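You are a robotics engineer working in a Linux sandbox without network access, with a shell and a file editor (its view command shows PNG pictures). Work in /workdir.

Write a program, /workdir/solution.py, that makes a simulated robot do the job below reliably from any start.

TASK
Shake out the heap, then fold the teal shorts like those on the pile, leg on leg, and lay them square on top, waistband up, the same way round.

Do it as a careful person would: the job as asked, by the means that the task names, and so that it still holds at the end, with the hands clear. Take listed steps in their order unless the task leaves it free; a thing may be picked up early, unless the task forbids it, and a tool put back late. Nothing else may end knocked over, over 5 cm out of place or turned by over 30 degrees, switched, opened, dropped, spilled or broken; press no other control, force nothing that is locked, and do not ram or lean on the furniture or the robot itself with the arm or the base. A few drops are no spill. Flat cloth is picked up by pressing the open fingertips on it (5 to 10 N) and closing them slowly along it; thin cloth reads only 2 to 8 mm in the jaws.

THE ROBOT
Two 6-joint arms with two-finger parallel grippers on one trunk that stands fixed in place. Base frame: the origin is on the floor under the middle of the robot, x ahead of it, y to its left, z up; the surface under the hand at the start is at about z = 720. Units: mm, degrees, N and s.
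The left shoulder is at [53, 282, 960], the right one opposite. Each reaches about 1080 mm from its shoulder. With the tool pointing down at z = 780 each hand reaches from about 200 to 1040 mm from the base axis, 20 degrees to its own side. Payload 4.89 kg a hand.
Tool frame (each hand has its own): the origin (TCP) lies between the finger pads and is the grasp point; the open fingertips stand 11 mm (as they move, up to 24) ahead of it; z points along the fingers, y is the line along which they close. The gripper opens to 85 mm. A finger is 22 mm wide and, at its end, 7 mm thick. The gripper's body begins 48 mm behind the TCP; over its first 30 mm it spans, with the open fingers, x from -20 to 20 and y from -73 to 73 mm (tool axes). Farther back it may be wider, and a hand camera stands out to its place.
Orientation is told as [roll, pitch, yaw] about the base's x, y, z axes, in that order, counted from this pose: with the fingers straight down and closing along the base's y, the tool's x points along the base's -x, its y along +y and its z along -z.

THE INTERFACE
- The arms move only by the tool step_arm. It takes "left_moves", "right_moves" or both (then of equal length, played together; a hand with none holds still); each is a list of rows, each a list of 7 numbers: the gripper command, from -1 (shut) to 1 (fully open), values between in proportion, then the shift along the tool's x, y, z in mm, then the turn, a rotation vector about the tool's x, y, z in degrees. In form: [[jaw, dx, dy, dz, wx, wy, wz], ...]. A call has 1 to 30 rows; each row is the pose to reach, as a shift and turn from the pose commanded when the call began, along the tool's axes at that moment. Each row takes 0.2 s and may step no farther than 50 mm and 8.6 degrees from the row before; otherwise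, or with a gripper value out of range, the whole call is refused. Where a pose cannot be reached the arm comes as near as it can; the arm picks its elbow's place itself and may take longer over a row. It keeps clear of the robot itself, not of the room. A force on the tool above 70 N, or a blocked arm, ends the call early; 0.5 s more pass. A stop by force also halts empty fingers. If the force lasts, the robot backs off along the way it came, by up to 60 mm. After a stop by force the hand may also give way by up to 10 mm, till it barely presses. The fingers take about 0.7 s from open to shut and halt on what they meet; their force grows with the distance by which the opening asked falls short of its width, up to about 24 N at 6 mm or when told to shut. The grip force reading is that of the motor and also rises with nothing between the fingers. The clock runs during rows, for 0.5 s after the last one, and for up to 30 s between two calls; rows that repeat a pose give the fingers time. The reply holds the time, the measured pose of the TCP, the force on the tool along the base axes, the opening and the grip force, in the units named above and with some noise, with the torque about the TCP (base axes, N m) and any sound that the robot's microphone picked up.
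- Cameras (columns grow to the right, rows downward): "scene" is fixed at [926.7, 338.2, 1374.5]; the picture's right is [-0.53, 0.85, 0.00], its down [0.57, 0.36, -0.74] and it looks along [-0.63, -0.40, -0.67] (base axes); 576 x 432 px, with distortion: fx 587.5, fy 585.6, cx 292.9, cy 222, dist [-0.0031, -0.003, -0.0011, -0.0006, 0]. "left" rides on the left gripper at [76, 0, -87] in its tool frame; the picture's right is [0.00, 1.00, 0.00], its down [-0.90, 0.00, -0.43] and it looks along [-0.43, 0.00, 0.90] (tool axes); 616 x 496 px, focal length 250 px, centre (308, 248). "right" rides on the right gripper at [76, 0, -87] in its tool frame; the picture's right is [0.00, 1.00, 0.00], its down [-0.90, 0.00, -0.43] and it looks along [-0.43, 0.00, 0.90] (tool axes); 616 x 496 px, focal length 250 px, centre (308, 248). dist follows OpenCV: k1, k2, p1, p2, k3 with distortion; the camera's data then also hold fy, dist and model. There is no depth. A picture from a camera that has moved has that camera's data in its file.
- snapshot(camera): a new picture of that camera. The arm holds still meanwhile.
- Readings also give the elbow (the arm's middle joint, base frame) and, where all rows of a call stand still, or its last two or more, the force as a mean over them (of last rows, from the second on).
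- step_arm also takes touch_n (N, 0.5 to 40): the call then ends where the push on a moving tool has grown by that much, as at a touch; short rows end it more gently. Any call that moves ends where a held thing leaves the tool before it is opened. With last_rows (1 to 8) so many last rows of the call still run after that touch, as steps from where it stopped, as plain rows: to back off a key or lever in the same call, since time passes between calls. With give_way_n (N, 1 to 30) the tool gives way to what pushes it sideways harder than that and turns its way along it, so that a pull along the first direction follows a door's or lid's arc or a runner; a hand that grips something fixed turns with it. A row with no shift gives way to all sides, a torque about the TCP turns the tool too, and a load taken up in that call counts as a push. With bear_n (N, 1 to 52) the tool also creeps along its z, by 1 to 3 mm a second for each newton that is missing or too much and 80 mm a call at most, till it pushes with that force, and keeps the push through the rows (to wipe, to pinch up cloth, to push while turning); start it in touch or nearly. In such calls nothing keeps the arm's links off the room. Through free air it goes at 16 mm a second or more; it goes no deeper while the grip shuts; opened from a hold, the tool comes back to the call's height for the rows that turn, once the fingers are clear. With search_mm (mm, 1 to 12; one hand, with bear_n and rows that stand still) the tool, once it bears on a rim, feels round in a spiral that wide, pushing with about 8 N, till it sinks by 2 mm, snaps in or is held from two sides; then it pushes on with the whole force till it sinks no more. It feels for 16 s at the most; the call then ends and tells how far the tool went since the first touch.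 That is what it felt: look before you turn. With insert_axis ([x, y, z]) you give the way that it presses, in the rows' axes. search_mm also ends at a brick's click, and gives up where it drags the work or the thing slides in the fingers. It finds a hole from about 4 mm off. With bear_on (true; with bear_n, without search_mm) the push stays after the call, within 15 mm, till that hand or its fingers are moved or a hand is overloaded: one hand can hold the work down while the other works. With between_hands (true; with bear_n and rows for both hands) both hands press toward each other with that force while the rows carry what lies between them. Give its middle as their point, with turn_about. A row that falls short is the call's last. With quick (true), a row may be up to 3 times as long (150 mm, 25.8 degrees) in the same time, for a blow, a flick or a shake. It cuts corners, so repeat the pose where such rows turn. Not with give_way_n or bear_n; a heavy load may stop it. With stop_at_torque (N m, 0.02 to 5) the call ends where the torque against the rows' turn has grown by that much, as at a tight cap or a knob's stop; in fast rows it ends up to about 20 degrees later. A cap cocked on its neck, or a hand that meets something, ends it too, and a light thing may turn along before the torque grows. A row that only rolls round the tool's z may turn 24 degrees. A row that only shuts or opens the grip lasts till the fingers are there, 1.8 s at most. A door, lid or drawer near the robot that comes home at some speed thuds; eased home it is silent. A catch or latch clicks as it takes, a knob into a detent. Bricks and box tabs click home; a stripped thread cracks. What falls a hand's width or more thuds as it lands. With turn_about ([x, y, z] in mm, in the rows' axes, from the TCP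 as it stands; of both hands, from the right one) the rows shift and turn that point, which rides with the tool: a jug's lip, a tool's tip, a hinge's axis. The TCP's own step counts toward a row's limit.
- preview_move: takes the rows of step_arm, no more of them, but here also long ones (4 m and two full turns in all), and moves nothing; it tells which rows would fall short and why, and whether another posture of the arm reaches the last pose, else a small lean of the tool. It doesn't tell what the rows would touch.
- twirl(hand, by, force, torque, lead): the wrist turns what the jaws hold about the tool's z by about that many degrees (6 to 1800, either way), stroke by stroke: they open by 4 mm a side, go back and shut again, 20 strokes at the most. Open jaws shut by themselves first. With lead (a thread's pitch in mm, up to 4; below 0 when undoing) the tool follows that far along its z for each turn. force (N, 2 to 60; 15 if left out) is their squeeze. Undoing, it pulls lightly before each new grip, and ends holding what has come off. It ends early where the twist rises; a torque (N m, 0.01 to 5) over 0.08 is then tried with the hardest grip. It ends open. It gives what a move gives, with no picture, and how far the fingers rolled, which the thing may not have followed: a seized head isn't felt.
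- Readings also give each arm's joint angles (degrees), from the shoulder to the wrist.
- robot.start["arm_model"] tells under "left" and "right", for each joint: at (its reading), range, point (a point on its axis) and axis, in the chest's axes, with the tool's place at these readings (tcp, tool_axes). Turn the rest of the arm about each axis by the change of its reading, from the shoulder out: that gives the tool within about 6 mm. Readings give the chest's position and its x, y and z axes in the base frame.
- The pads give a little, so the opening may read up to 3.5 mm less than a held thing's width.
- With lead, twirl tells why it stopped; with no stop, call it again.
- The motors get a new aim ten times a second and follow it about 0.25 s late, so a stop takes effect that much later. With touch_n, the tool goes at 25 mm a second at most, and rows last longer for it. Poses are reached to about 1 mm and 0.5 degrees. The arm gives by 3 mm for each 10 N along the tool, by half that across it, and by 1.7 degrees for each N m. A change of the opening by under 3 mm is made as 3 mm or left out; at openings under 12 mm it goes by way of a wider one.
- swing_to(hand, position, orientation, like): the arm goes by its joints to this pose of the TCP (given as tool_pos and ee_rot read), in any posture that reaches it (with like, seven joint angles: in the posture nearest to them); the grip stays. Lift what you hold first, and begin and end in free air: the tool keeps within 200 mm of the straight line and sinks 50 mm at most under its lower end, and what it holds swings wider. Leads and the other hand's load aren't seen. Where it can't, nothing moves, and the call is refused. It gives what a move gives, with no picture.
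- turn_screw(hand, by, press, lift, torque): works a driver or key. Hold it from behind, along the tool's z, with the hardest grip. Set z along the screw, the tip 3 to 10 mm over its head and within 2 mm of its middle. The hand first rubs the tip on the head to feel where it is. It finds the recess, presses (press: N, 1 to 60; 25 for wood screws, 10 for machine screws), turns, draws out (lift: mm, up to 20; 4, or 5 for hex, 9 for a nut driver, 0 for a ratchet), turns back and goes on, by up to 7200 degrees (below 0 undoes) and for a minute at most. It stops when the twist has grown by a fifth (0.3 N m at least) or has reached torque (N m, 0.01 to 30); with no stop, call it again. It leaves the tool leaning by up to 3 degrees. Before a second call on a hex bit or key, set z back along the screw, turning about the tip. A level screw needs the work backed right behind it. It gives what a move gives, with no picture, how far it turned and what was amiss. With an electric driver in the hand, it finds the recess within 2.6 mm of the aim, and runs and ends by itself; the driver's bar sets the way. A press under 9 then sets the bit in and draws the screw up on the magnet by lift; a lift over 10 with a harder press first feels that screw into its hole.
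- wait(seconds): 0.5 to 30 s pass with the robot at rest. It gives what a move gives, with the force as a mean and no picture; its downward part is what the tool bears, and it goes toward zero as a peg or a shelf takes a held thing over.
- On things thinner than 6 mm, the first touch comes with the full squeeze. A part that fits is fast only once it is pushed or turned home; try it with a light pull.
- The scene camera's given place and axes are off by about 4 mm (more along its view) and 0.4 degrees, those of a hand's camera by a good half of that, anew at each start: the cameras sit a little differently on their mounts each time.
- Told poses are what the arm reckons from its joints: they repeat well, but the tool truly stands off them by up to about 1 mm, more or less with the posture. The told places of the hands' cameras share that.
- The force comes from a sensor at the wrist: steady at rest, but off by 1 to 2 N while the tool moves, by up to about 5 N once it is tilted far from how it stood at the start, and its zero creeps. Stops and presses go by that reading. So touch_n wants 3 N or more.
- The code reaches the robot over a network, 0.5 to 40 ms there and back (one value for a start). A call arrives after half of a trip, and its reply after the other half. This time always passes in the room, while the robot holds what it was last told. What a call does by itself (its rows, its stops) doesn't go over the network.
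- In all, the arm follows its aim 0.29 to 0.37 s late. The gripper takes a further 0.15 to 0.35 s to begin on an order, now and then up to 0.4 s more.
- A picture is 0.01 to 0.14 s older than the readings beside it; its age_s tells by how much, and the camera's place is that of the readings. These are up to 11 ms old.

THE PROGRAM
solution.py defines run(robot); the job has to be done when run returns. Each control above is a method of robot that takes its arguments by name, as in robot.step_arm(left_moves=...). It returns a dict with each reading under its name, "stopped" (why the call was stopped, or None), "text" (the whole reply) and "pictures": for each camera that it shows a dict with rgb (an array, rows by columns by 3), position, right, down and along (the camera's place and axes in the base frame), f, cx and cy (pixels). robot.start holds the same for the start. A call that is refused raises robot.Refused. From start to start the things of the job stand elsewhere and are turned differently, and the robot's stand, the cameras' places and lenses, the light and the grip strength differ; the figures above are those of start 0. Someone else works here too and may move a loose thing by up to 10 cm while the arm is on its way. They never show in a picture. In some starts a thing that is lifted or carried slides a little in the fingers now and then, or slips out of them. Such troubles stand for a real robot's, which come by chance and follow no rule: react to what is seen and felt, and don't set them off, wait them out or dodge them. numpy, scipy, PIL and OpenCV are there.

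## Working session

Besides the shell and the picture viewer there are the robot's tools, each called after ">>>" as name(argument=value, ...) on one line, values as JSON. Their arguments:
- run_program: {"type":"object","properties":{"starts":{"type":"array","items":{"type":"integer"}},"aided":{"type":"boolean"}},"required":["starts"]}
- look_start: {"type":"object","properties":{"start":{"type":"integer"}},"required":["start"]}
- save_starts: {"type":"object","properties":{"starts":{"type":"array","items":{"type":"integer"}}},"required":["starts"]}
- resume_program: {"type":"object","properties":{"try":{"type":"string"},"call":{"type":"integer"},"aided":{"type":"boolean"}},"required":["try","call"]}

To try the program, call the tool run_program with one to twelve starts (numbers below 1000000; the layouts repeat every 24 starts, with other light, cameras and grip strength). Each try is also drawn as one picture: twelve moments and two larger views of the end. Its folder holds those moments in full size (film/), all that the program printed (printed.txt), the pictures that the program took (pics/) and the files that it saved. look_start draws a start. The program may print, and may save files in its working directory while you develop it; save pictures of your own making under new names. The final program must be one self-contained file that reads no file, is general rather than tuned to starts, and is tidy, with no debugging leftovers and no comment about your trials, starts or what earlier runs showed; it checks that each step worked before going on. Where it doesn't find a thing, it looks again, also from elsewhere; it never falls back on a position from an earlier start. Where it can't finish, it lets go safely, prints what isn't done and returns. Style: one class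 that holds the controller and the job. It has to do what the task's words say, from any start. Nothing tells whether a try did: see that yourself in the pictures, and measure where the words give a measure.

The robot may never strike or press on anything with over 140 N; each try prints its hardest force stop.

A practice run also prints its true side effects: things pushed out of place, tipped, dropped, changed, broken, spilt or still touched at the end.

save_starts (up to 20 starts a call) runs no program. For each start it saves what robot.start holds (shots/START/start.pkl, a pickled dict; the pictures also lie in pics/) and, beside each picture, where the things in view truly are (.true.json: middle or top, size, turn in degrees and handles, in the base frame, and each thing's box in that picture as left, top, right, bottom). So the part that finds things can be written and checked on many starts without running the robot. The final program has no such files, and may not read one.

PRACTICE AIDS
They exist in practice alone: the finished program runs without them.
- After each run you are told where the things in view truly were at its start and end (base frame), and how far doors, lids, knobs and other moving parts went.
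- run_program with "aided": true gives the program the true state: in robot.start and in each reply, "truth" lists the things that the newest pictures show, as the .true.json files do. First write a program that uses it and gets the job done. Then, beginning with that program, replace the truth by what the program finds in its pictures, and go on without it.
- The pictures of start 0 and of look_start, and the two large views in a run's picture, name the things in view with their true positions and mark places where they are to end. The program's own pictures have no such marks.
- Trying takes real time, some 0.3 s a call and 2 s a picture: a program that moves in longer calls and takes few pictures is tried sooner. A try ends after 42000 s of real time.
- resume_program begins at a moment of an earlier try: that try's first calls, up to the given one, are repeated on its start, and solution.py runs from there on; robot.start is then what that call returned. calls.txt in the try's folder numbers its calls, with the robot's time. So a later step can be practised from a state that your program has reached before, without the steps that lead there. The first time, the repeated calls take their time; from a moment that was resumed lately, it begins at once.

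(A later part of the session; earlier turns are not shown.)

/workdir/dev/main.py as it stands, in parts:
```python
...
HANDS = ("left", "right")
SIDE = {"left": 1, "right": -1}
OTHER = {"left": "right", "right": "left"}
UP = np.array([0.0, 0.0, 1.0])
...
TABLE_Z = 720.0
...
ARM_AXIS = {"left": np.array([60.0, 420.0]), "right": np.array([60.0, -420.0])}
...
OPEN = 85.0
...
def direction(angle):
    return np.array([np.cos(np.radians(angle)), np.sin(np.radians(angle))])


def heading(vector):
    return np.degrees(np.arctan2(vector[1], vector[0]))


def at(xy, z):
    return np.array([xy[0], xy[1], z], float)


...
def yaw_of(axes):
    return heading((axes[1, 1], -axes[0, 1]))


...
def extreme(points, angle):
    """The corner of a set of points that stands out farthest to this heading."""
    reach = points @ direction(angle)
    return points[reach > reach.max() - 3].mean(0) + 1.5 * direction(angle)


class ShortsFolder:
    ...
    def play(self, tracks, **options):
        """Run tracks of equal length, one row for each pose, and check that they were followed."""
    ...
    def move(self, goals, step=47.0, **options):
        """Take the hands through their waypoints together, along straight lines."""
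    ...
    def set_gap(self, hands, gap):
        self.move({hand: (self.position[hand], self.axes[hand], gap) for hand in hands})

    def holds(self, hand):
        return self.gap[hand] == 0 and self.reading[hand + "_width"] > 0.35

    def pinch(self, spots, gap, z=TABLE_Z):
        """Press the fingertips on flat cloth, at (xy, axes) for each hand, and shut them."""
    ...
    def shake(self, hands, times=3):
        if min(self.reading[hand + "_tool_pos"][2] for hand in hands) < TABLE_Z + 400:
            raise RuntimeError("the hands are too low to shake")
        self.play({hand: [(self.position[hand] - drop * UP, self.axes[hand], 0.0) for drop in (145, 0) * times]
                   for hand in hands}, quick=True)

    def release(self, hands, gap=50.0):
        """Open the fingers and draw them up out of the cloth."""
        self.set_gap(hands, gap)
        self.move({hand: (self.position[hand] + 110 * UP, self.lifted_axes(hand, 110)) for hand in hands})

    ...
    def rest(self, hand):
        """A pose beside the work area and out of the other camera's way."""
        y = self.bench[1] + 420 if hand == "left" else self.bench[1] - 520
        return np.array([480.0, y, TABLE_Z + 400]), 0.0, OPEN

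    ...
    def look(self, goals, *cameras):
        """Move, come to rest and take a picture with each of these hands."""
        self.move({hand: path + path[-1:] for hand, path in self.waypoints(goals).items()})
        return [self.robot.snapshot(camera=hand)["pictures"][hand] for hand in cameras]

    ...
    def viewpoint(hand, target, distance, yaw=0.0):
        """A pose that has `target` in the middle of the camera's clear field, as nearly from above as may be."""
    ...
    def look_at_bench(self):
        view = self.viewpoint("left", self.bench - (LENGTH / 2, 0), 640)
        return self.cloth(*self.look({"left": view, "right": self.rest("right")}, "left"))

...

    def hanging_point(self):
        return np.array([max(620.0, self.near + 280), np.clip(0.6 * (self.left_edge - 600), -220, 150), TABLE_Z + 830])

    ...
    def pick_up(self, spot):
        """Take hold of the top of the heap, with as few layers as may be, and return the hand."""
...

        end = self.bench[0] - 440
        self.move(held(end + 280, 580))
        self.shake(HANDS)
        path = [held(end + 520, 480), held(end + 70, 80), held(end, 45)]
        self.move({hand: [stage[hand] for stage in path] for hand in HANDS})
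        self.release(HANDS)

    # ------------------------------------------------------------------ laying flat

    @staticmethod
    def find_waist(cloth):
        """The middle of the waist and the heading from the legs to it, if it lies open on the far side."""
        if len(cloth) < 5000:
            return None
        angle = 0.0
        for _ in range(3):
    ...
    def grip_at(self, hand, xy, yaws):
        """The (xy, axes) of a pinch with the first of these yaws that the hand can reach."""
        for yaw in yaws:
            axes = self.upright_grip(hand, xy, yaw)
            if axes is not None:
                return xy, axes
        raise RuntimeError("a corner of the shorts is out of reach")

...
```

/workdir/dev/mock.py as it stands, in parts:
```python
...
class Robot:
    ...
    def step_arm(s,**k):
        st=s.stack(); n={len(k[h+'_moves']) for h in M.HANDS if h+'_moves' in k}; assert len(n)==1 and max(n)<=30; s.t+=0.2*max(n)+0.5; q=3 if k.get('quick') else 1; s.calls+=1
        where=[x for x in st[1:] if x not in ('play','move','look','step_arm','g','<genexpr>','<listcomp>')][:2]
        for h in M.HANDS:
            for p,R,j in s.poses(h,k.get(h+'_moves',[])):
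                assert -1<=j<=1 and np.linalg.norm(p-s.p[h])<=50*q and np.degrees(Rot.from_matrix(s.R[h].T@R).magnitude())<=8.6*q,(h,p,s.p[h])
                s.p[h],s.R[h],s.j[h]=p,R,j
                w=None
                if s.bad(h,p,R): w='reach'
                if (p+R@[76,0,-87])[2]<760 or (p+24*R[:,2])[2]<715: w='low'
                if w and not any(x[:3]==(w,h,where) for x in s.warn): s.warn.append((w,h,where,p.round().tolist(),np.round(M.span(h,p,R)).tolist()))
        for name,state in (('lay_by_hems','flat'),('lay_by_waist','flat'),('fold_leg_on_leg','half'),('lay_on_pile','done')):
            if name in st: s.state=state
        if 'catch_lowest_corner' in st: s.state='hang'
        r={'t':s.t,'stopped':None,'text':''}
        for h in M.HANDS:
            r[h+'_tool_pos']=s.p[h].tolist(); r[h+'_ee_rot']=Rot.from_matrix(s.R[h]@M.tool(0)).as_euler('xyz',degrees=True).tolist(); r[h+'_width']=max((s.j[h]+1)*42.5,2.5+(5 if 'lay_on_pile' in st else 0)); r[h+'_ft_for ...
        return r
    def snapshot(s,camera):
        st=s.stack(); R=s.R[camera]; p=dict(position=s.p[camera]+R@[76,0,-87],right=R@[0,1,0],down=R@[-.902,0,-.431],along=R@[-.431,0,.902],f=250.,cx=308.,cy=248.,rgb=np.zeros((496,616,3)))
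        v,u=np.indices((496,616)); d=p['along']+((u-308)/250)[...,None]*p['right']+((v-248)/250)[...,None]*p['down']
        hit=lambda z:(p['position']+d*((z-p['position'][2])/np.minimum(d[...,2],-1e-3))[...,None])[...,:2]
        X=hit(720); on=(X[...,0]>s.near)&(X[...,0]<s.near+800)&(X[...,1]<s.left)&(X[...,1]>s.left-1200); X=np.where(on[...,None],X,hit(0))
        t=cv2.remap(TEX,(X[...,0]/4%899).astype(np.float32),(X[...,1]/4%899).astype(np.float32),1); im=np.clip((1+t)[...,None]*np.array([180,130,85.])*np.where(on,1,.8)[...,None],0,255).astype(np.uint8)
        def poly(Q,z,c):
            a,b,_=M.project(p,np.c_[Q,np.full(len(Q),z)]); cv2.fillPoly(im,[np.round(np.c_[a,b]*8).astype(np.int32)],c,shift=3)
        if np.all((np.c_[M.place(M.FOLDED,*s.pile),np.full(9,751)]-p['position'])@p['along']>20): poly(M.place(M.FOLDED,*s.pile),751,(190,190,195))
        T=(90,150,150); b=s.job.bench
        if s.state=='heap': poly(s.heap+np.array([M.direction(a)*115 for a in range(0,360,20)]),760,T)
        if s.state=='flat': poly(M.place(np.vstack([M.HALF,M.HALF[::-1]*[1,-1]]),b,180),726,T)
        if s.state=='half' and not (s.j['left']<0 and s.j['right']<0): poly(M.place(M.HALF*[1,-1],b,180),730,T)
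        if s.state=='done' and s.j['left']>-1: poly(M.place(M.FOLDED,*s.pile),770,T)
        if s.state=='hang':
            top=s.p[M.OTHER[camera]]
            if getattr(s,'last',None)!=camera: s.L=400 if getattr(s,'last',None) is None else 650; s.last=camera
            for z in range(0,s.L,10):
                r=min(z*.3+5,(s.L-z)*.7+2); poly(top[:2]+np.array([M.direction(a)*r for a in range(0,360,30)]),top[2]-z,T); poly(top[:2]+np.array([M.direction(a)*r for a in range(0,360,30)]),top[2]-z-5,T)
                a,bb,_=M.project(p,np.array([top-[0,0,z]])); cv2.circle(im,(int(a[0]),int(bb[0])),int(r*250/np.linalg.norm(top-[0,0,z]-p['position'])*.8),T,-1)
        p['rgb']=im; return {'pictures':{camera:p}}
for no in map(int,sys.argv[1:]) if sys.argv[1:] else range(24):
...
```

View /workdir/pics/m.png

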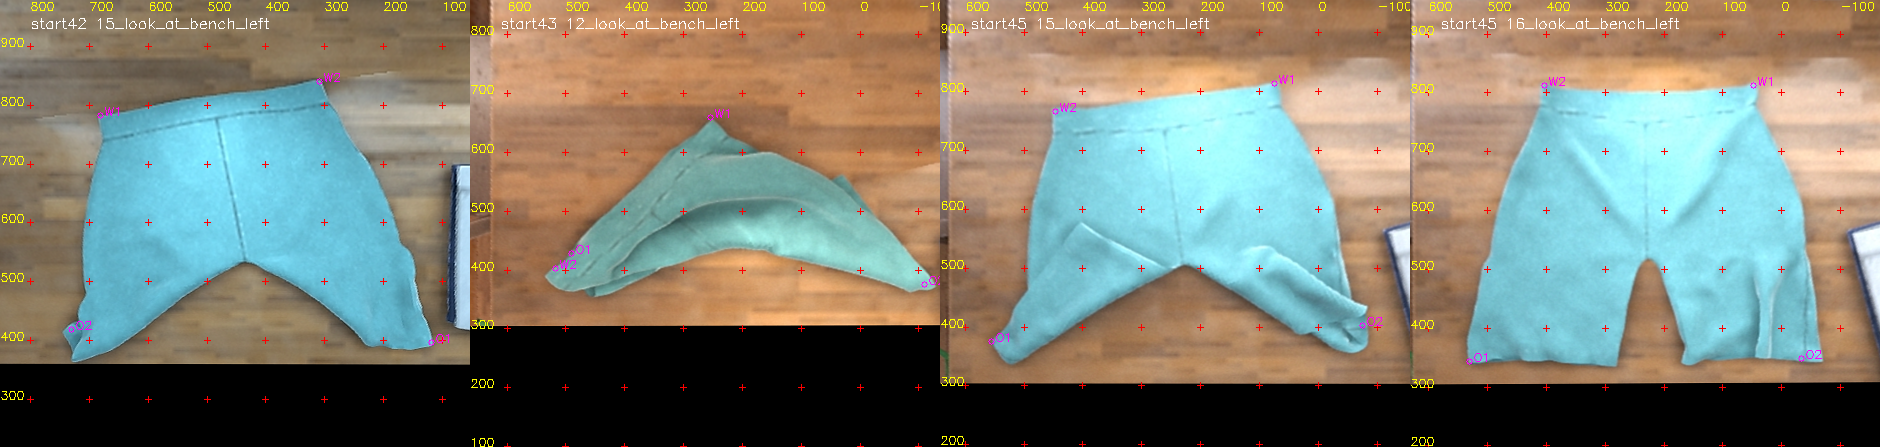

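```bash
cd /workdir && python3 - <<'P'
s=open('dev/main.py').read()
a=s.index('    def hanging_point(self):'); b=s.index('    # ------------------------------------------------------------------ laying flat')
s=s[:a]+'''    def pick_up(self, hand, spot):
        """Take hold of the top of the heap, with as few layers as may be."""
        for _ in range(3):
            goals = {hand: self.viewpoint(hand, spot, 460), OTHER[hand]: self.rest(OTHER[hand])}
            cloth = self.cloth(*self.look(goals, hand), TABLE_Z + 40)
            if len(cloth) < 2000:
                cloth = self.look_at_bench()
            if len(cloth) < 2000:
                raise RuntimeError("the shorts are out of sight")
            moved = np.linalg.norm(cloth.mean(0) - spot)
            spot = cloth[np.argmin(np.linalg.norm(cloth - cloth.mean(0), axis=1))]
            if moved < 80:
                break
        for height in (88, 60):
            self.move({hand: [(at(spot, TABLE_Z + 150), 0.0, OPEN), (at(spot, TABLE_Z + height), 0.0)]})
            self.set_gap([hand], 0.0)
            if self.holds(hand):
                return
        self.set_gap([hand], 60.0)
        self.move({hand: (at(spot, TABLE_Z + 10), 0.0)}, touch_n=4)
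        self.play({hand: [(self.position[hand], self.axes[hand], gap) for gap in (60.0, 60.0, 0.0)]}, bear_n=6)
        if not self.holds(hand):
            raise RuntimeError("the heap could not be picked up")

    def shake_and_trail(self, hand):
        """Shake the shorts from one hand and trail them over the table, so that their lowest tip lies farthest."""
        x, side = self.bench[0] - 140, SIDE[hand]
        sideways = np.sqrt(950 ** 2 - (x - ARM_AXIS[hand][0]) ** 2)
        first = side * max(side * self.bench[1] - 400, 420 - sideways)
        last = min(first + side * 740, self.left_edge - 100)
        yaw = yaw_of(self.axes[hand])
        top = (x - 60, first + side * 200, TABLE_Z + 830)
        self.move({hand: [(self.position[hand] + 250 * UP, yaw), (top, 0.0)], OTHER[hand]: self.rest(OTHER[hand])})
        self.shake([hand], 4)
        self.move({hand: [((x, first, TABLE_Z + 700), 0.0)] * 3 + [((x, last, TABLE_Z + 190), 0.0)]})

    def far_tip(self, holder):
        """The tip of the trailed shorts that lies farthest from the holder, and the heading it points to."""
        hand, held = OTHER[holder], self.position[holder][:2]
        view = self.viewpoint(hand, held - (0, SIDE[holder] * 480), 480)
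        cloth = self.cloth(*self.look({hand: view}, hand), TABLE_Z + 10)
        if len(cloth) < 2000:
            raise RuntimeError("the trailed shorts are out of sight")
        farthest = cloth[np.argmax(np.linalg.norm(cloth - held, axis=1))]
        angle = heading(farthest - cloth[np.linalg.norm(cloth - farthest, axis=1) < 60].mean(0))
        return extreme(cloth[np.linalg.norm(cloth - farthest, axis=1) < 40], angle), angle

    def pinch_tip(self, hand, tip, angle):
        yaw = (angle + 180) % 180 - 90
        self.pinch({hand: self.grip_at(hand, tip - 7 * direction(angle), yaw + np.array([0, 20, -20, 40, -40]))}, 50.0)

    def shake_out(self, spot):
        """Shake the heap out from corner to corner, and lay it down by the ends of both legs."""
        holder = "left" if self.bench[1] > -50 else "right"
        self.pick_up(holder, spot)
        for _ in range(5):
            self.shake_and_trail(holder)
            tip, angle = self.far_tip(holder)
            length = np.linalg.norm(at(tip, TABLE_Z) - self.position[holder])
            if length > 560:
                self.pinch_tip(OTHER[holder], tip, angle)
                return self.lay_by_hems(min(length - 15, 610))
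            self.move({OTHER[holder]: self.rest(OTHER[holder]), holder: (self.position[holder] - 110 * UP, 0.0)})
            self.release([holder], OPEN)
            self.pinch_tip(holder, tip, angle)
        raise RuntimeError("the shorts did not come untangled")

    def lay_by_hems(self, width):
        """Shake the shorts between both hands and draw them toward the robot, waist last."""
        yaw = {hand: yaw_of(self.axes[hand]) for hand in HANDS}

        def held(x, height):
            return {hand: (at((x, self.bench[1] + SIDE[hand] * width / 2), TABLE_Z + height), yaw[hand] / 2)
                    for hand in HANDS}

        end = max(self.near + 45, 350)
        self.move({hand: [(self.position[hand] + 100 * UP, yaw[hand]), held(end + 280, 580)[hand]] for hand in HANDS})
        self.shake(HANDS)
        path = [held(end + 520, 480), held(end + 70, 80), held(end, 45)]
        self.move({hand: [stage[hand] for stage in path] for hand in HANDS})
        self.release(HANDS)

'''+s[b:]
open('dev/main.py','w').write(s)
m=open('dev/mock.py').read()
m=m.replace("        if 'catch_lowest_corner' in st: s.state='hang'\n","        if 'shake_and_trail' in st and 'shake' in st: s.L=360 if s.state!='trail' else 590; s.state='trail'\n")
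a=m.index("        if s.state=='hang':"); b=m.index("        p['rgb']=im")
m=m[:a]+"""        if s.state=='trail':
            h=M.OTHER[camera]; poly(s.p[h][:2]+np.array([(0,0),(120,s.L-110),(10,s.L),(-120,s.L-110)])*[1,-M.SIDE[h]],730,T)
"""+m[b:]
open('dev/mock.py','w').write(m)
P
cat dev/main.py dev/hook.py > solution.py; python3 dev/mock.py | cut -c1-330 | grep -E "EXC|reach|low|^0 "
```

```text
0 flat 85 35 [815. 275.]
```

```bash
cd /workdir && ls && ls dev && wc -l dev/main.py dev/hook.py && cat dev/main.py
```

```text
__pycache__
dev
ov.py
pics
runs
shots
solution.py
start0
base.py
common.py
cv.py
e1.py
e10.py
e11.py
e2.py
e3.py
e4.py
e5.py
e6.py
e7.py
e8.py
e9.py
hook.py
lg.sh
main.py
mock.py
mont.py
om.py
p1.py
seg.py
show.sh
t1.py
t2.py
tab.py
v1.py
viz.py
  561 dev/main.py
   50 dev/hook.py
  611 total
"""Shake out the teal shorts, fold them like the pairs on the pile and lay them on top.

The heap is lifted and shaken, and the hands take its lowest corner in turn until they hold both
legs. Laid down like that, the shorts show their waistband; by it they are shaken again and laid
flat. They are folded leg on leg, picked up along the cross fold and drawn onto the pile.
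Lengths are in mm and angles in degrees, in the robot's base frame.
"""
import cv2
import numpy as np
from scipy.spatial.transform import Rotation

HANDS = ("left", "right")
SIDE = {"left": 1, "right": -1}
OTHER = {"left": "right", "right": "left"}
UP = np.array([0.0, 0.0, 1.0])

# The robot and its table.
TABLE_Z = 720.0
SHELF_X = 160.0
SHOULDER_Z = 960.0
ARM_AXIS = {"left": np.array([60.0, 420.0]), "right": np.array([60.0, -420.0])}
CAMERA_IN_TOOL = np.array([76.0, 0.0, -87.0])
FINGERTIP = 24.0
OPEN = 85.0

# Half of the flat shorts, as (down from the waist, out from the centre seam).
HALF = np.array([(0, 0), (0, 185), (40, 186), (70, 203), (165, 243), (265, 274), (465, 303),
                 (465, 46), (285, 0)], float)
WAIST, LENGTH, HEM = 185.0, 465.0, 303.0
# A folded pair, as (from the cross fold to the waistband, out from the centre fold).
FOLDED = np.array([(0, 0), (266, -3), (265, 185), (225, 187), (195, 205), (196, 281), (183, 298),
                   (57, 289), (0, 271)], float)
PILE_Z = TABLE_Z + 31.0


def direction(angle):
    return np.array([np.cos(np.radians(angle)), np.sin(np.radians(angle))])


def heading(vector):
    return np.degrees(np.arctan2(vector[1], vector[0]))


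def at(xy, z):
    return np.array([xy[0], xy[1], z], float)


def tool(yaw, lean=0.0, toward=None):
    """Tool axes with the fingers down, then swung by `lean` to the heading `toward` (or `yaw`)."""
    axis = at(direction((yaw if toward is None else toward) - 90), 0)
    turn = Rotation.from_rotvec(axis * lean, degrees=True) * Rotation.from_euler("z", yaw, degrees=True)
    return turn.as_matrix() @ np.diag([-1.0, 1.0, -1.0])


def yaw_of(axes):
    return heading((axes[1, 1], -axes[0, 1]))


def span(hand, position, axes):
    """How far out from the shoulder, and how far above it, the forearm ends in this pose."""
    wrist = position - 242 * axes[:, 2]
    offset = wrist[:2] - ARM_AXIS[hand]
    radius = max(np.linalg.norm(offset), 134.0)
    pan = heading(offset) + SIDE[hand] * np.degrees(np.arcsin(133.3 / radius))
    link = np.cross(axes[:, 2], at(direction(pan + 90), 0))
    link *= 100 / np.linalg.norm(link)
    return np.sqrt(radius ** 2 - 133.3 ** 2) - link[:2] @ direction(pan), wrist[2] - link[2] - SHOULDER_Z


def within_reach(hand, position, axes):
    out, up = span(hand, position, axes)
    return out > 180 and np.hypot(out, up) < 788


def leaning(hand, position, yaw):
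    """Tool axes with this yaw, as upright as the arm's reach allows."""
    offset = position[:2] - ARM_AXIS[hand]
    toward = heading(offset) + (180 if np.linalg.norm(offset) < 350 else 0)
    for lean in range(0, 91, 2):
        axes = tool(yaw, lean, toward)
        if within_reach(hand, position, axes):
            break
    return axes


def project(picture, points):
    """Pixel columns and rows of points, and whether they are in view and clear of the fingers."""
    offset = points - picture["position"]
    depth = np.maximum(offset @ picture["along"], 1.0)
    across = picture["f"] * (offset @ picture["right"]) / depth
    down = picture["f"] * (offset @ picture["down"]) / depth
    column, row = across + picture["cx"], down + picture["cy"]
    clear = (down < 22) | ((abs(across) < 70) & (down < 135))
    seen = clear & (row > 1) & (column > 1) & (column < picture["rgb"].shape[1] - 2)
    return column.astype(np.float32), row.astype(np.float32), seen


def log_colour(picture):
    return np.log(cv2.GaussianBlur(picture["rgb"].astype(np.float32), (0, 0), 0.7) + 6)


def tealness(picture):
    """Above zero where a pixel has the colour of the shorts, in light or shade."""
    red, green, blue = np.moveaxis(log_colour(picture), -1, 0)
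    bluer = blue - green
    return (green - red - np.maximum(bluer, 0) - np.maximum(bluer - 0.12, 0)
            - np.maximum(-bluer - 0.08, 0) - 0.17)


def largest(mask):
    count, labels, stats, _ = cv2.connectedComponentsWithStats(mask.astype(np.uint8))
    return labels == 1 + np.argmax(stats[1:, cv2.CC_STAT_AREA]) if count > 1 else mask


def grid(centre, reach, cell):
    """Points of a square grid, with x down the rows and y along the columns."""
    steps = np.arange(-reach, reach + cell, cell, dtype=float)
    return np.stack(np.meshgrid(centre[0] + steps, centre[1] + steps, indexing="ij"), -1)


def sample(picture, image, points, z):
    """What `image` shows at grid points on the level z, and where that can be seen."""
    column, row, seen = project(picture, np.dstack([points, np.full(points.shape[:2], z)]))
    return cv2.remap(image, column, row, cv2.INTER_LINEAR), seen


def place(shape, origin, angle):
    """Base-frame points of a shape given as (along the heading `angle`, to the right of it)."""
    return origin + np.asarray(shape, float) @ np.array([direction(angle), direction(angle - 90)])


def local(points, origin, angle):
    """The inverse of place()."""
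    return (points - origin) @ np.array([direction(angle), direction(angle - 90)]).T


def fill(polygon, points):
    """The grid points that lie within a polygon."""
    cell = points[1, 0, 0] - points[0, 0, 0]
    corners = np.round((polygon - points[0, 0])[:, ::-1] / cell * 16).astype(np.int32)
    return cv2.fillPoly(np.zeros(points.shape[:2], np.uint8), [corners], 1, shift=4) > 0


def extreme(points, angle):
    """The corner of a set of points that stands out farthest to this heading."""
    reach = points @ direction(angle)
    return points[reach > reach.max() - 3].mean(0) + 1.5 * direction(angle)


class ShortsFolder:
    """The controller of both arms, and the job. A step that goes wrong raises RuntimeError."""

    def __init__(self, robot):
        self.robot = robot
        self.reading = robot.start
        self.position, self.axes, self.gap = {}, {}, {}
        for hand in HANDS:
            self.adopt_measured_pose(hand)
            self.gap[hand] = OPEN if self.reading[hand + "_width"] > 20 else 0.0
        self.near = self.far = self.left_edge = None
        self.pile = None
        self.bench = None

    # ------------------------------------------------------------------ moving

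    def adopt_measured_pose(self, hand):
        self.position[hand] = np.array(self.reading[hand + "_tool_pos"], float)
        turn = Rotation.from_euler("xyz", self.reading[hand + "_ee_rot"], degrees=True)
        self.axes[hand] = turn.as_matrix() @ tool(0)

    def rows(self, tracks):
        """The step_arm arguments for tracks of (position, axes, gap)."""
        moves = {}
        for hand, track in tracks.items():
            back = self.axes[hand].T
            moves[hand + "_moves"] = [
                [gap / OPEN * 2 - 1, *(back @ (position - self.position[hand])).tolist(),
                 *Rotation.from_matrix(back @ axes).as_rotvec(degrees=True).tolist()]
                for position, axes, gap in track]
        return moves

    def play(self, tracks, **options):
        """Run tracks of equal length, one row for each pose, and check that they were followed."""
        for first in range(0, len(next(iter(tracks.values()))), 30):
            part = {hand: track[first:first + 30] for hand, track in tracks.items()}
            self.reading = self.robot.step_arm(**self.rows(part), **options)
            stopped = self.reading["stopped"]
            feeling = "bear_n" in options or "touch_n" in options
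            short = "out of reach" in self.reading["text"]
            for hand, track in part.items():
                self.position[hand], self.axes[hand], self.gap[hand] = track[-1]
                missed = np.linalg.norm(self.position[hand] - self.reading[hand + "_tool_pos"]) > 25
                short = short or (missed and not options)
            if stopped or feeling or short:
                for hand in HANDS if stopped else part:
                    self.adopt_measured_pose(hand)
            if stopped and "touch_n" not in options:
                raise RuntimeError(stopped)
            if short:
                raise RuntimeError("an arm fell short of its goal")

    def waypoints(self, goals):
        """Complete goals, given as (position[, yaw or axes[, gap]]) or lists of those."""
        goals = {hand: goal if isinstance(goal, list) else [goal] for hand, goal in goals.items()}
        count = max(map(len, goals.values()))
        paths = {}
        for hand, goal in goals.items():
            axes, gap, paths[hand] = self.axes[hand], self.gap[hand], []
            for position, *rest in goal + goal[-1:] * (count - len(goal)):
                position = np.array(position, float)
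                if rest:
                    axes = rest[0] if np.ndim(rest[0]) else leaning(hand, position, rest[0])
                gap = rest[1] if len(rest) > 1 else gap
                paths[hand].append((position, axes, gap))
        return paths

    def move(self, goals, step=47.0, **options):
        """Take the hands through their waypoints together, along straight lines."""
        paths = self.waypoints(goals)
        last = {hand: (self.position[hand], self.axes[hand]) for hand in paths}
        tracks = {hand: [] for hand in paths}
        for stage in zip(*paths.values()):
            legs, count = {}, 1
            for hand, (position, axes, gap) in zip(paths, stage):
                shift = position - last[hand][0]
                turn = Rotation.from_matrix(last[hand][1].T @ axes).as_rotvec()
                legs[hand] = (*last[hand], shift, turn, gap)
                last[hand] = position, axes
                count = max(count, np.linalg.norm(shift) / step, np.degrees(np.linalg.norm(turn)) / 8)
            for part in np.linspace(0, 1, int(np.ceil(count)) + 1)[1:]:
                for hand, (position, axes, shift, turn, gap) in legs.items():
                    turned = axes @ Rotation.from_rotvec(turn * part).as_matrix()
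                    tracks[hand].append((position + shift * part, turned, gap))
        self.play(tracks, **options)

    def can(self, goals):
        """Whether the arms would get through these waypoints, clear of the robot itself."""
        return "fall short" not in self.robot.preview_move(**self.rows(self.waypoints(goals)))["text"]

    def first_possible(self, choices):
        for goals in choices:
            if self.can(goals):
                return goals
        raise RuntimeError("the arms can't reach the place")

    def set_gap(self, hands, gap):
        self.move({hand: (self.position[hand], self.axes[hand], gap) for hand in hands})

    def holds(self, hand):
        return self.gap[hand] == 0 and self.reading[hand + "_width"] > 0.35

    def pinch(self, spots, gap, z=TABLE_Z):
        """Press the fingertips on flat cloth, at (xy, axes) for each hand, and shut them."""
        def above(height):
            return {hand: (at(xy, z + height) - 17 * axes[:, 2], axes, gap) for hand, (xy, axes) in spots.items()}

        self.move({hand: [above(75)[hand], above(28)[hand], above(9)[hand]] for hand in spots})
        self.play({hand: [(self.position[hand], self.axes[hand], width) for width in (gap, gap, 0.0)]
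                   for hand in spots}, bear_n=7.5)
        if not all(self.holds(hand) for hand in spots):
            raise RuntimeError("the fingers shut without cloth between them")

    def shake(self, hands, times=3):
        if min(self.reading[hand + "_tool_pos"][2] for hand in hands) < TABLE_Z + 400:
            raise RuntimeError("the hands are too low to shake")
        self.play({hand: [(self.position[hand] - drop * UP, self.axes[hand], 0.0) for drop in (145, 0) * times]
                   for hand in hands}, quick=True)

    def release(self, hands, gap=50.0):
        """Open the fingers and draw them up out of the cloth."""
        self.set_gap(hands, gap)
        self.move({hand: (self.position[hand] + 110 * UP, self.lifted_axes(hand, 110)) for hand in hands})

    def lifted_axes(self, hand, rise):
        """The present tool axes, or ones that lean more where those can't be kept that much higher."""
        position, axes = self.position[hand] + rise * UP, self.axes[hand]
        return axes if within_reach(hand, position, axes) else leaning(hand, position, yaw_of(axes))

    def rest(self, hand):
        """A pose beside the work area and out of the other camera's way."""
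        y = self.bench[1] + 420 if hand == "left" else self.bench[1] - 520
        return np.array([480.0, y, TABLE_Z + 400]), 0.0, OPEN

    # ------------------------------------------------------------------ seeing

    def look(self, goals, *cameras):
        """Move, come to rest and take a picture with each of these hands."""
        self.move({hand: path + path[-1:] for hand, path in self.waypoints(goals).items()})
        return [self.robot.snapshot(camera=hand)["pictures"][hand] for hand in cameras]

    @staticmethod
    def viewpoint(hand, target, distance, yaw=0.0):
        """A pose that has `target` in the middle of the camera's clear field, as nearly from above as may be."""
        toward = heading(target - ARM_AXIS[hand])
        for lean in range(0, 50, 3):
            axes = tool(yaw, lean, toward)
            sight = axes @ np.array([-0.08, 0.0, 1.0])
            position = at(target, TABLE_Z) - distance * sight - axes @ CAMERA_IN_TOOL
            if np.hypot(*span(hand, position, axes)) < 770:
                break
        return position, axes, OPEN

    def cloth(self, picture, z=TABLE_Z + 6):
        """The table's points that the shorts cover in this picture."""
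        points = grid(self.bench - (200, 0), 700, 2)
        score, seen = sample(picture, tealness(picture), points, z)
        on_table = ((points[..., 0] > self.near - 30) & (points[..., 0] < self.far + 30)
                    & (points[..., 1] < self.left_edge + 30))
        return points[largest((score > 0) & seen & on_table)]

    def look_at_bench(self):
        view = self.viewpoint("left", self.bench - (LENGTH / 2, 0), 640)
        return self.cloth(*self.look({"left": view, "right": self.rest("right")}, "left"))

    def find_heap(self):
        """Roughly where the heap lies: from the first pictures, else by looking around."""
        points = grid((620, 0), 560, 8)

        def spot(pictures):
            for name, picture in pictures.items():
                column, row, seen = project(picture, np.dstack([points, np.full(points.shape[:2], TABLE_Z + 45)]))
                teal = cv2.remap(tealness(picture), column, row, cv2.INTER_LINEAR, borderValue=-1) > 0
                patch = largest(teal & (points[..., 0] > 250) & (seen | (name == "scene")))
                if patch.sum() * 64 > 12000:
                    return points[patch].mean(0)

        heap = spot(self.robot.start["pictures"])
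        for x in (520, 760):
            if heap is None:
                views = {hand: self.viewpoint(hand, np.array([x, SIDE[hand] * 300]), 600) for hand in HANDS}
                heap = spot(dict(zip(HANDS, self.look(views, *HANDS))))
        if heap is None:
            raise RuntimeError("the teal shorts were not found")
        return heap

    def measure_table(self, first, second, inside):
        """The table's edges: only its top looks the same from two places."""
        points = grid((700, inside[1] + 300), 700, 4)
        slopes, usable = [], points[..., 1] > inside[1] + 100
        for picture in (first, second):
            shade, seen = sample(picture, log_colour(picture).mean(-1), points, TABLE_Z)
            slope = np.stack(np.gradient(cv2.GaussianBlur(shade, (0, 0), 0.9)), -1)
            slopes.append(slope / (np.linalg.norm(slope, axis=-1, keepdims=True) + 0.003))
            usable &= seen
        same = (slopes[0] * slopes[1] - 0.23 * (slopes[0] ** 2 + slopes[1] ** 2)).sum(-1) * usable - 0.001
        xs, ys = points[:, 0, 0], points[0, :, 1]
        middle = np.searchsorted(xs, inside[0])
        along = np.cumsum(same[:, ys < inside[1] + 380].sum(1))
        near, far = np.argmin(along[:middle]), middle + np.argmax(along[middle:])
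        left = np.argmax(np.cumsum(same[near:far].sum(0)))
        self.near, self.far, self.left_edge = max(xs[near] + 5, SHELF_X), xs[far] - 5, ys[left] - 12
        return self.far - self.near > LENGTH + 100 and self.left_edge > inside[1] + 150

    def fit_pile(self, pictures, centre, reach, angles, cell):
        """The best (match, corner, heading) of a folded pair's outline on the grey in the pictures."""
        points = grid(centre, reach, cell)
        votes, views = np.zeros((2, *points.shape[:2]), np.float32)
        for picture in pictures:
            colour, seen = sample(picture, log_colour(picture), points, PILE_Z)
            teal = sample(picture, tealness(picture), points, PILE_Z)[0] > -0.03
            seen &= cv2.dilate(teal.astype(np.uint8), np.ones((5, 5), np.uint8)) == 0
            warmth, light = colour[..., 0] - colour[..., 2], colour[..., 1]
            if seen.any():
                wood = np.percentile(warmth[seen], 80)
                grey = np.minimum((wood - 0.42 - warmth) / 0.15, (light - np.median(light[seen]) + 0.35) / 0.2)
                votes += np.clip(grey, -1, 1) * seen
                views += seen
        votes /= np.maximum(views, 1)
        window, best = grid((0, 0), 240, cell), (-1.0, None, None)
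        for angle in angles:
            corner = -place([(130, 145)], 0, angle)[0]
            inner = fill(place(FOLDED, corner, angle), window).astype(np.uint8)
            rim = cv2.distanceTransform(1 - inner, cv2.DIST_L2, 3) * cell < 25
            body = cv2.distanceTransform(inner, cv2.DIST_L2, 3) * cell > 25
            weights = np.where(inner, np.where(body, 0.3, 1.0), -1.0 * rim).astype(np.float32)
            match = cv2.matchTemplate(votes, weights / abs(weights).sum(), cv2.TM_CCORR)
            row, column = np.unravel_index(np.argmax(match), match.shape)
            if match[row, column] > best[0]:
                best = float(match[row, column]), points[row, column] + 240 + corner, float(angle)
        return best

    def find_pile(self, pictures, centre, reach, angles):
        """Update the pile's pose (the corner where its folds meet, the heading of its waistband) if it shows."""
        _, corner, angle = self.fit_pile(pictures, centre, reach, angles, 8)
        centre = place([(130, 145)], corner, angle)[0]
        match, corner, angle = self.fit_pile(pictures, centre, 260, angle + np.arange(-6, 6.1, 1), 2)
        if match > 0.6:
            self.pile = corner, (angle + 180) % 360 - 180
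        return match > 0.6

    def pile_centre(self):
        return place([(130, 145)], *self.pile)[0]

    def survey(self):
        """Find the heap, the table and the pile, and choose where to lay the shorts flat."""
        heap = self.find_heap()
        for shift in (0, -110, 110):
            lefts, rights = zip(*(self.look(
                {"left": self.viewpoint("left", np.array([x + shift, heap[1] + 350 + y]), 620, -90),
                 "right": self.viewpoint("right", np.array([x + shift - 120, heap[1] - 420 + y]), 600)}, *HANDS)
                for x, y in ((540, 0), (680, 110))))
            if self.measure_table(*lefts, heap) and self.find_pile(rights, heap - (130, 330), 560, range(0, 360, 10)):
                self.choose_bench()
                return heap
        raise RuntimeError("the table or the pile was not found")

    def choose_bench(self):
        """Set where the middle of the waist is to lie: beside the pile, with the legs toward the robot."""
        beside_pile = place(FOLDED, *self.pile)[:, 1].max() + HEM + 35
        y = max(min(beside_pile + 15, 200), beside_pile, min(60, self.left_edge - HEM - 50))
        self.bench = np.array([min(max(self.near + LENGTH + 70, 815), self.far - 45), y], float)

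    # ------------------------------------------------------------------ shaking out

    def pick_up(self, hand, spot):
        """Take hold of the top of the heap, with as few layers as may be."""
        for _ in range(3):
            goals = {hand: self.viewpoint(hand, spot, 460), OTHER[hand]: self.rest(OTHER[hand])}
            cloth = self.cloth(*self.look(goals, hand), TABLE_Z + 40)
            if len(cloth) < 2000:
                cloth = self.look_at_bench()
            if len(cloth) < 2000:
                raise RuntimeError("the shorts are out of sight")
            moved = np.linalg.norm(cloth.mean(0) - spot)
            spot = cloth[np.argmin(np.linalg.norm(cloth - cloth.mean(0), axis=1))]
            if moved < 80:
                break
        for height in (88, 60):
            self.move({hand: [(at(spot, TABLE_Z + 150), 0.0, OPEN), (at(spot, TABLE_Z + height), 0.0)]})
            self.set_gap([hand], 0.0)
            if self.holds(hand):
                return
        self.set_gap([hand], 60.0)
        self.move({hand: (at(spot, TABLE_Z + 10), 0.0)}, touch_n=4)
        self.play({hand: [(self.position[hand], self.axes[hand], gap) for gap in (60.0, 60.0, 0.0)]}, bear_n=6)
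        if not self.holds(hand):
            raise RuntimeError("the heap could not be picked up")

    def shake_and_trail(self, hand):
        """Shake the shorts from one hand and trail them over the table, so that their lowest tip lies farthest."""
        x, side = self.bench[0] - 140, SIDE[hand]
        sideways = np.sqrt(950 ** 2 - (x - ARM_AXIS[hand][0]) ** 2)
        first = side * max(side * self.bench[1] - 400, 420 - sideways)
        last = min(first + side * 740, self.left_edge - 100)
        yaw = yaw_of(self.axes[hand])
        top = (x - 60, first + side * 200, TABLE_Z + 830)
        self.move({hand: [(self.position[hand] + 250 * UP, yaw), (top, 0.0)], OTHER[hand]: self.rest(OTHER[hand])})
        self.shake([hand], 4)
        self.move({hand: [((x, first, TABLE_Z + 700), 0.0)] * 3 + [((x, last, TABLE_Z + 190), 0.0)]})

    def far_tip(self, holder):
        """The tip of the trailed shorts that lies farthest from the holder, and the heading it points to."""
        hand, held = OTHER[holder], self.position[holder][:2]
        view = self.viewpoint(hand, held - (0, SIDE[holder] * 480), 480)
        cloth = self.cloth(*self.look({hand: view}, hand), TABLE_Z + 10)
        if len(cloth) < 2000:
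            raise RuntimeError("the trailed shorts are out of sight")
        farthest = cloth[np.argmax(np.linalg.norm(cloth - held, axis=1))]
        angle = heading(farthest - cloth[np.linalg.norm(cloth - farthest, axis=1) < 60].mean(0))
        return extreme(cloth[np.linalg.norm(cloth - farthest, axis=1) < 40], angle), angle

    def pinch_tip(self, hand, tip, angle):
        yaw = (angle + 180) % 180 - 90
        self.pinch({hand: self.grip_at(hand, tip - 7 * direction(angle), yaw + np.array([0, 20, -20, 40, -40]))}, 50.0)

    def shake_out(self, spot):
        """Shake the heap out from corner to corner, and lay it down by the ends of both legs."""
        holder = "left" if self.bench[1] > -50 else "right"
        self.pick_up(holder, spot)
        for _ in range(5):
            self.shake_and_trail(holder)
            tip, angle = self.far_tip(holder)
            length = np.linalg.norm(at(tip, TABLE_Z) - self.position[holder])
            if length > 560:
                self.pinch_tip(OTHER[holder], tip, angle)
                return self.lay_by_hems(min(length - 15, 610))
            self.move({OTHER[holder]: self.rest(OTHER[holder]), holder: (self.position[holder] - 110 * UP, 0.0)})
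            self.release([holder], OPEN)
            self.pinch_tip(holder, tip, angle)
        raise RuntimeError("the shorts did not come untangled")

    def lay_by_hems(self, width):
        """Shake the shorts between both hands and draw them toward the robot, waist last."""
        yaw = {hand: yaw_of(self.axes[hand]) for hand in HANDS}

        def held(x, height):
            return {hand: (at((x, self.bench[1] + SIDE[hand] * width / 2), TABLE_Z + height), yaw[hand] / 2)
                    for hand in HANDS}

        end = max(self.near + 45, 350)
        self.move({hand: [(self.position[hand] + 100 * UP, yaw[hand]), held(end + 280, 580)[hand]] for hand in HANDS})
        self.shake(HANDS)
        path = [held(end + 520, 480), held(end + 70, 80), held(end, 45)]
        self.move({hand: [stage[hand] for stage in path] for hand in HANDS})
        self.release(HANDS)

    # ------------------------------------------------------------------ laying flat

    @staticmethod
    def find_waist(cloth):
        """The middle of the waist and the heading from the legs to it, if it lies open on the far side."""
        if len(cloth) < 5000:
            return None
        angle = 0.0
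        for _ in range(3):
            left, right = extreme(cloth, angle + 40), extreme(cloth, angle - 40)
            angle = heading(left - right) - 90
        middle = (left + right) / 2
        up, across = local(cloth, middle, angle).T
        band = (up > -45) & (up < -10) & (abs(across) < WAIST - 15)
        beyond = (up > 15) | ((up > -35) & (abs(across) > WAIST + 22))
        fits = abs(np.linalg.norm(left - right) - 2 * WAIST) < 35 and abs(angle) < 50
        if fits and band.sum() * 4 > 0.9 * 35 * 2 * (WAIST - 15) and beyond.sum() * 4 < 400:
            return middle, angle, {"left": left, "right": right}

    def upright_grip(self, hand, xy, yaw):
        """Axes for a pinch at `xy`, leaning only so that both fingertips stay level."""
        for lean in sorted(range(-36, 37, 3), key=abs):
            axes = tool(yaw, lean)
            if all(within_reach(hand, at(xy, TABLE_Z + height) - 17 * axes[:, 2], axes) for height in (5, 75)):
                return axes

    def grip_at(self, hand, xy, yaws):
        """The (xy, axes) of a pinch with the first of these yaws that the hand can reach."""
        for yaw in yaws:
            axes = self.upright_grip(hand, xy, yaw)
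            if axes is not None:
                return xy, axes
        raise RuntimeError("a corner of the shorts is out of reach")

    def lay_by_waist(self, angle, corners):
        """Lift the shorts by both ends of the waistband, shake them and lay them away from the robot."""
        self.pinch({hand: self.grip_at(hand, place([(-20, SIDE[hand] * 8)], corners[hand], angle)[0],
                                       angle - SIDE[hand] * np.array([0, 20, 40])) for hand in HANDS}, 55.0)
        yaw = {hand: yaw_of(self.axes[hand]) - angle for hand in HANDS}

        def held(back, height):
            return {hand: (at(self.bench + (-back, SIDE[hand] * (WAIST - 22)), TABLE_Z + height), yaw[hand])
                    for hand in HANDS}

        self.move({hand: [held(120, 200)[hand], held(300, 620)[hand]] for hand in HANDS})
        self.shake(HANDS)
        self.move(held(520, 500), step=35)
        path = [held(480, 440), held(70, 80), held(20, 42)]
        self.move({hand: [stage[hand] for stage in path] for hand in HANDS}, step=40)
        self.release(HANDS)

    # ------------------------------------------------------------------ the job

    def work(self):
        heap = self.survey()
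        self.shake_out(heap)
        waist = self.find_waist(self.look_at_bench())
        if waist is None:
            raise RuntimeError("no waist")
        self.lay_by_waist(*waist[1:])
        self.find_waist(self.look_at_bench())


def run(robot):
    ShortsFolder(robot).work()
```

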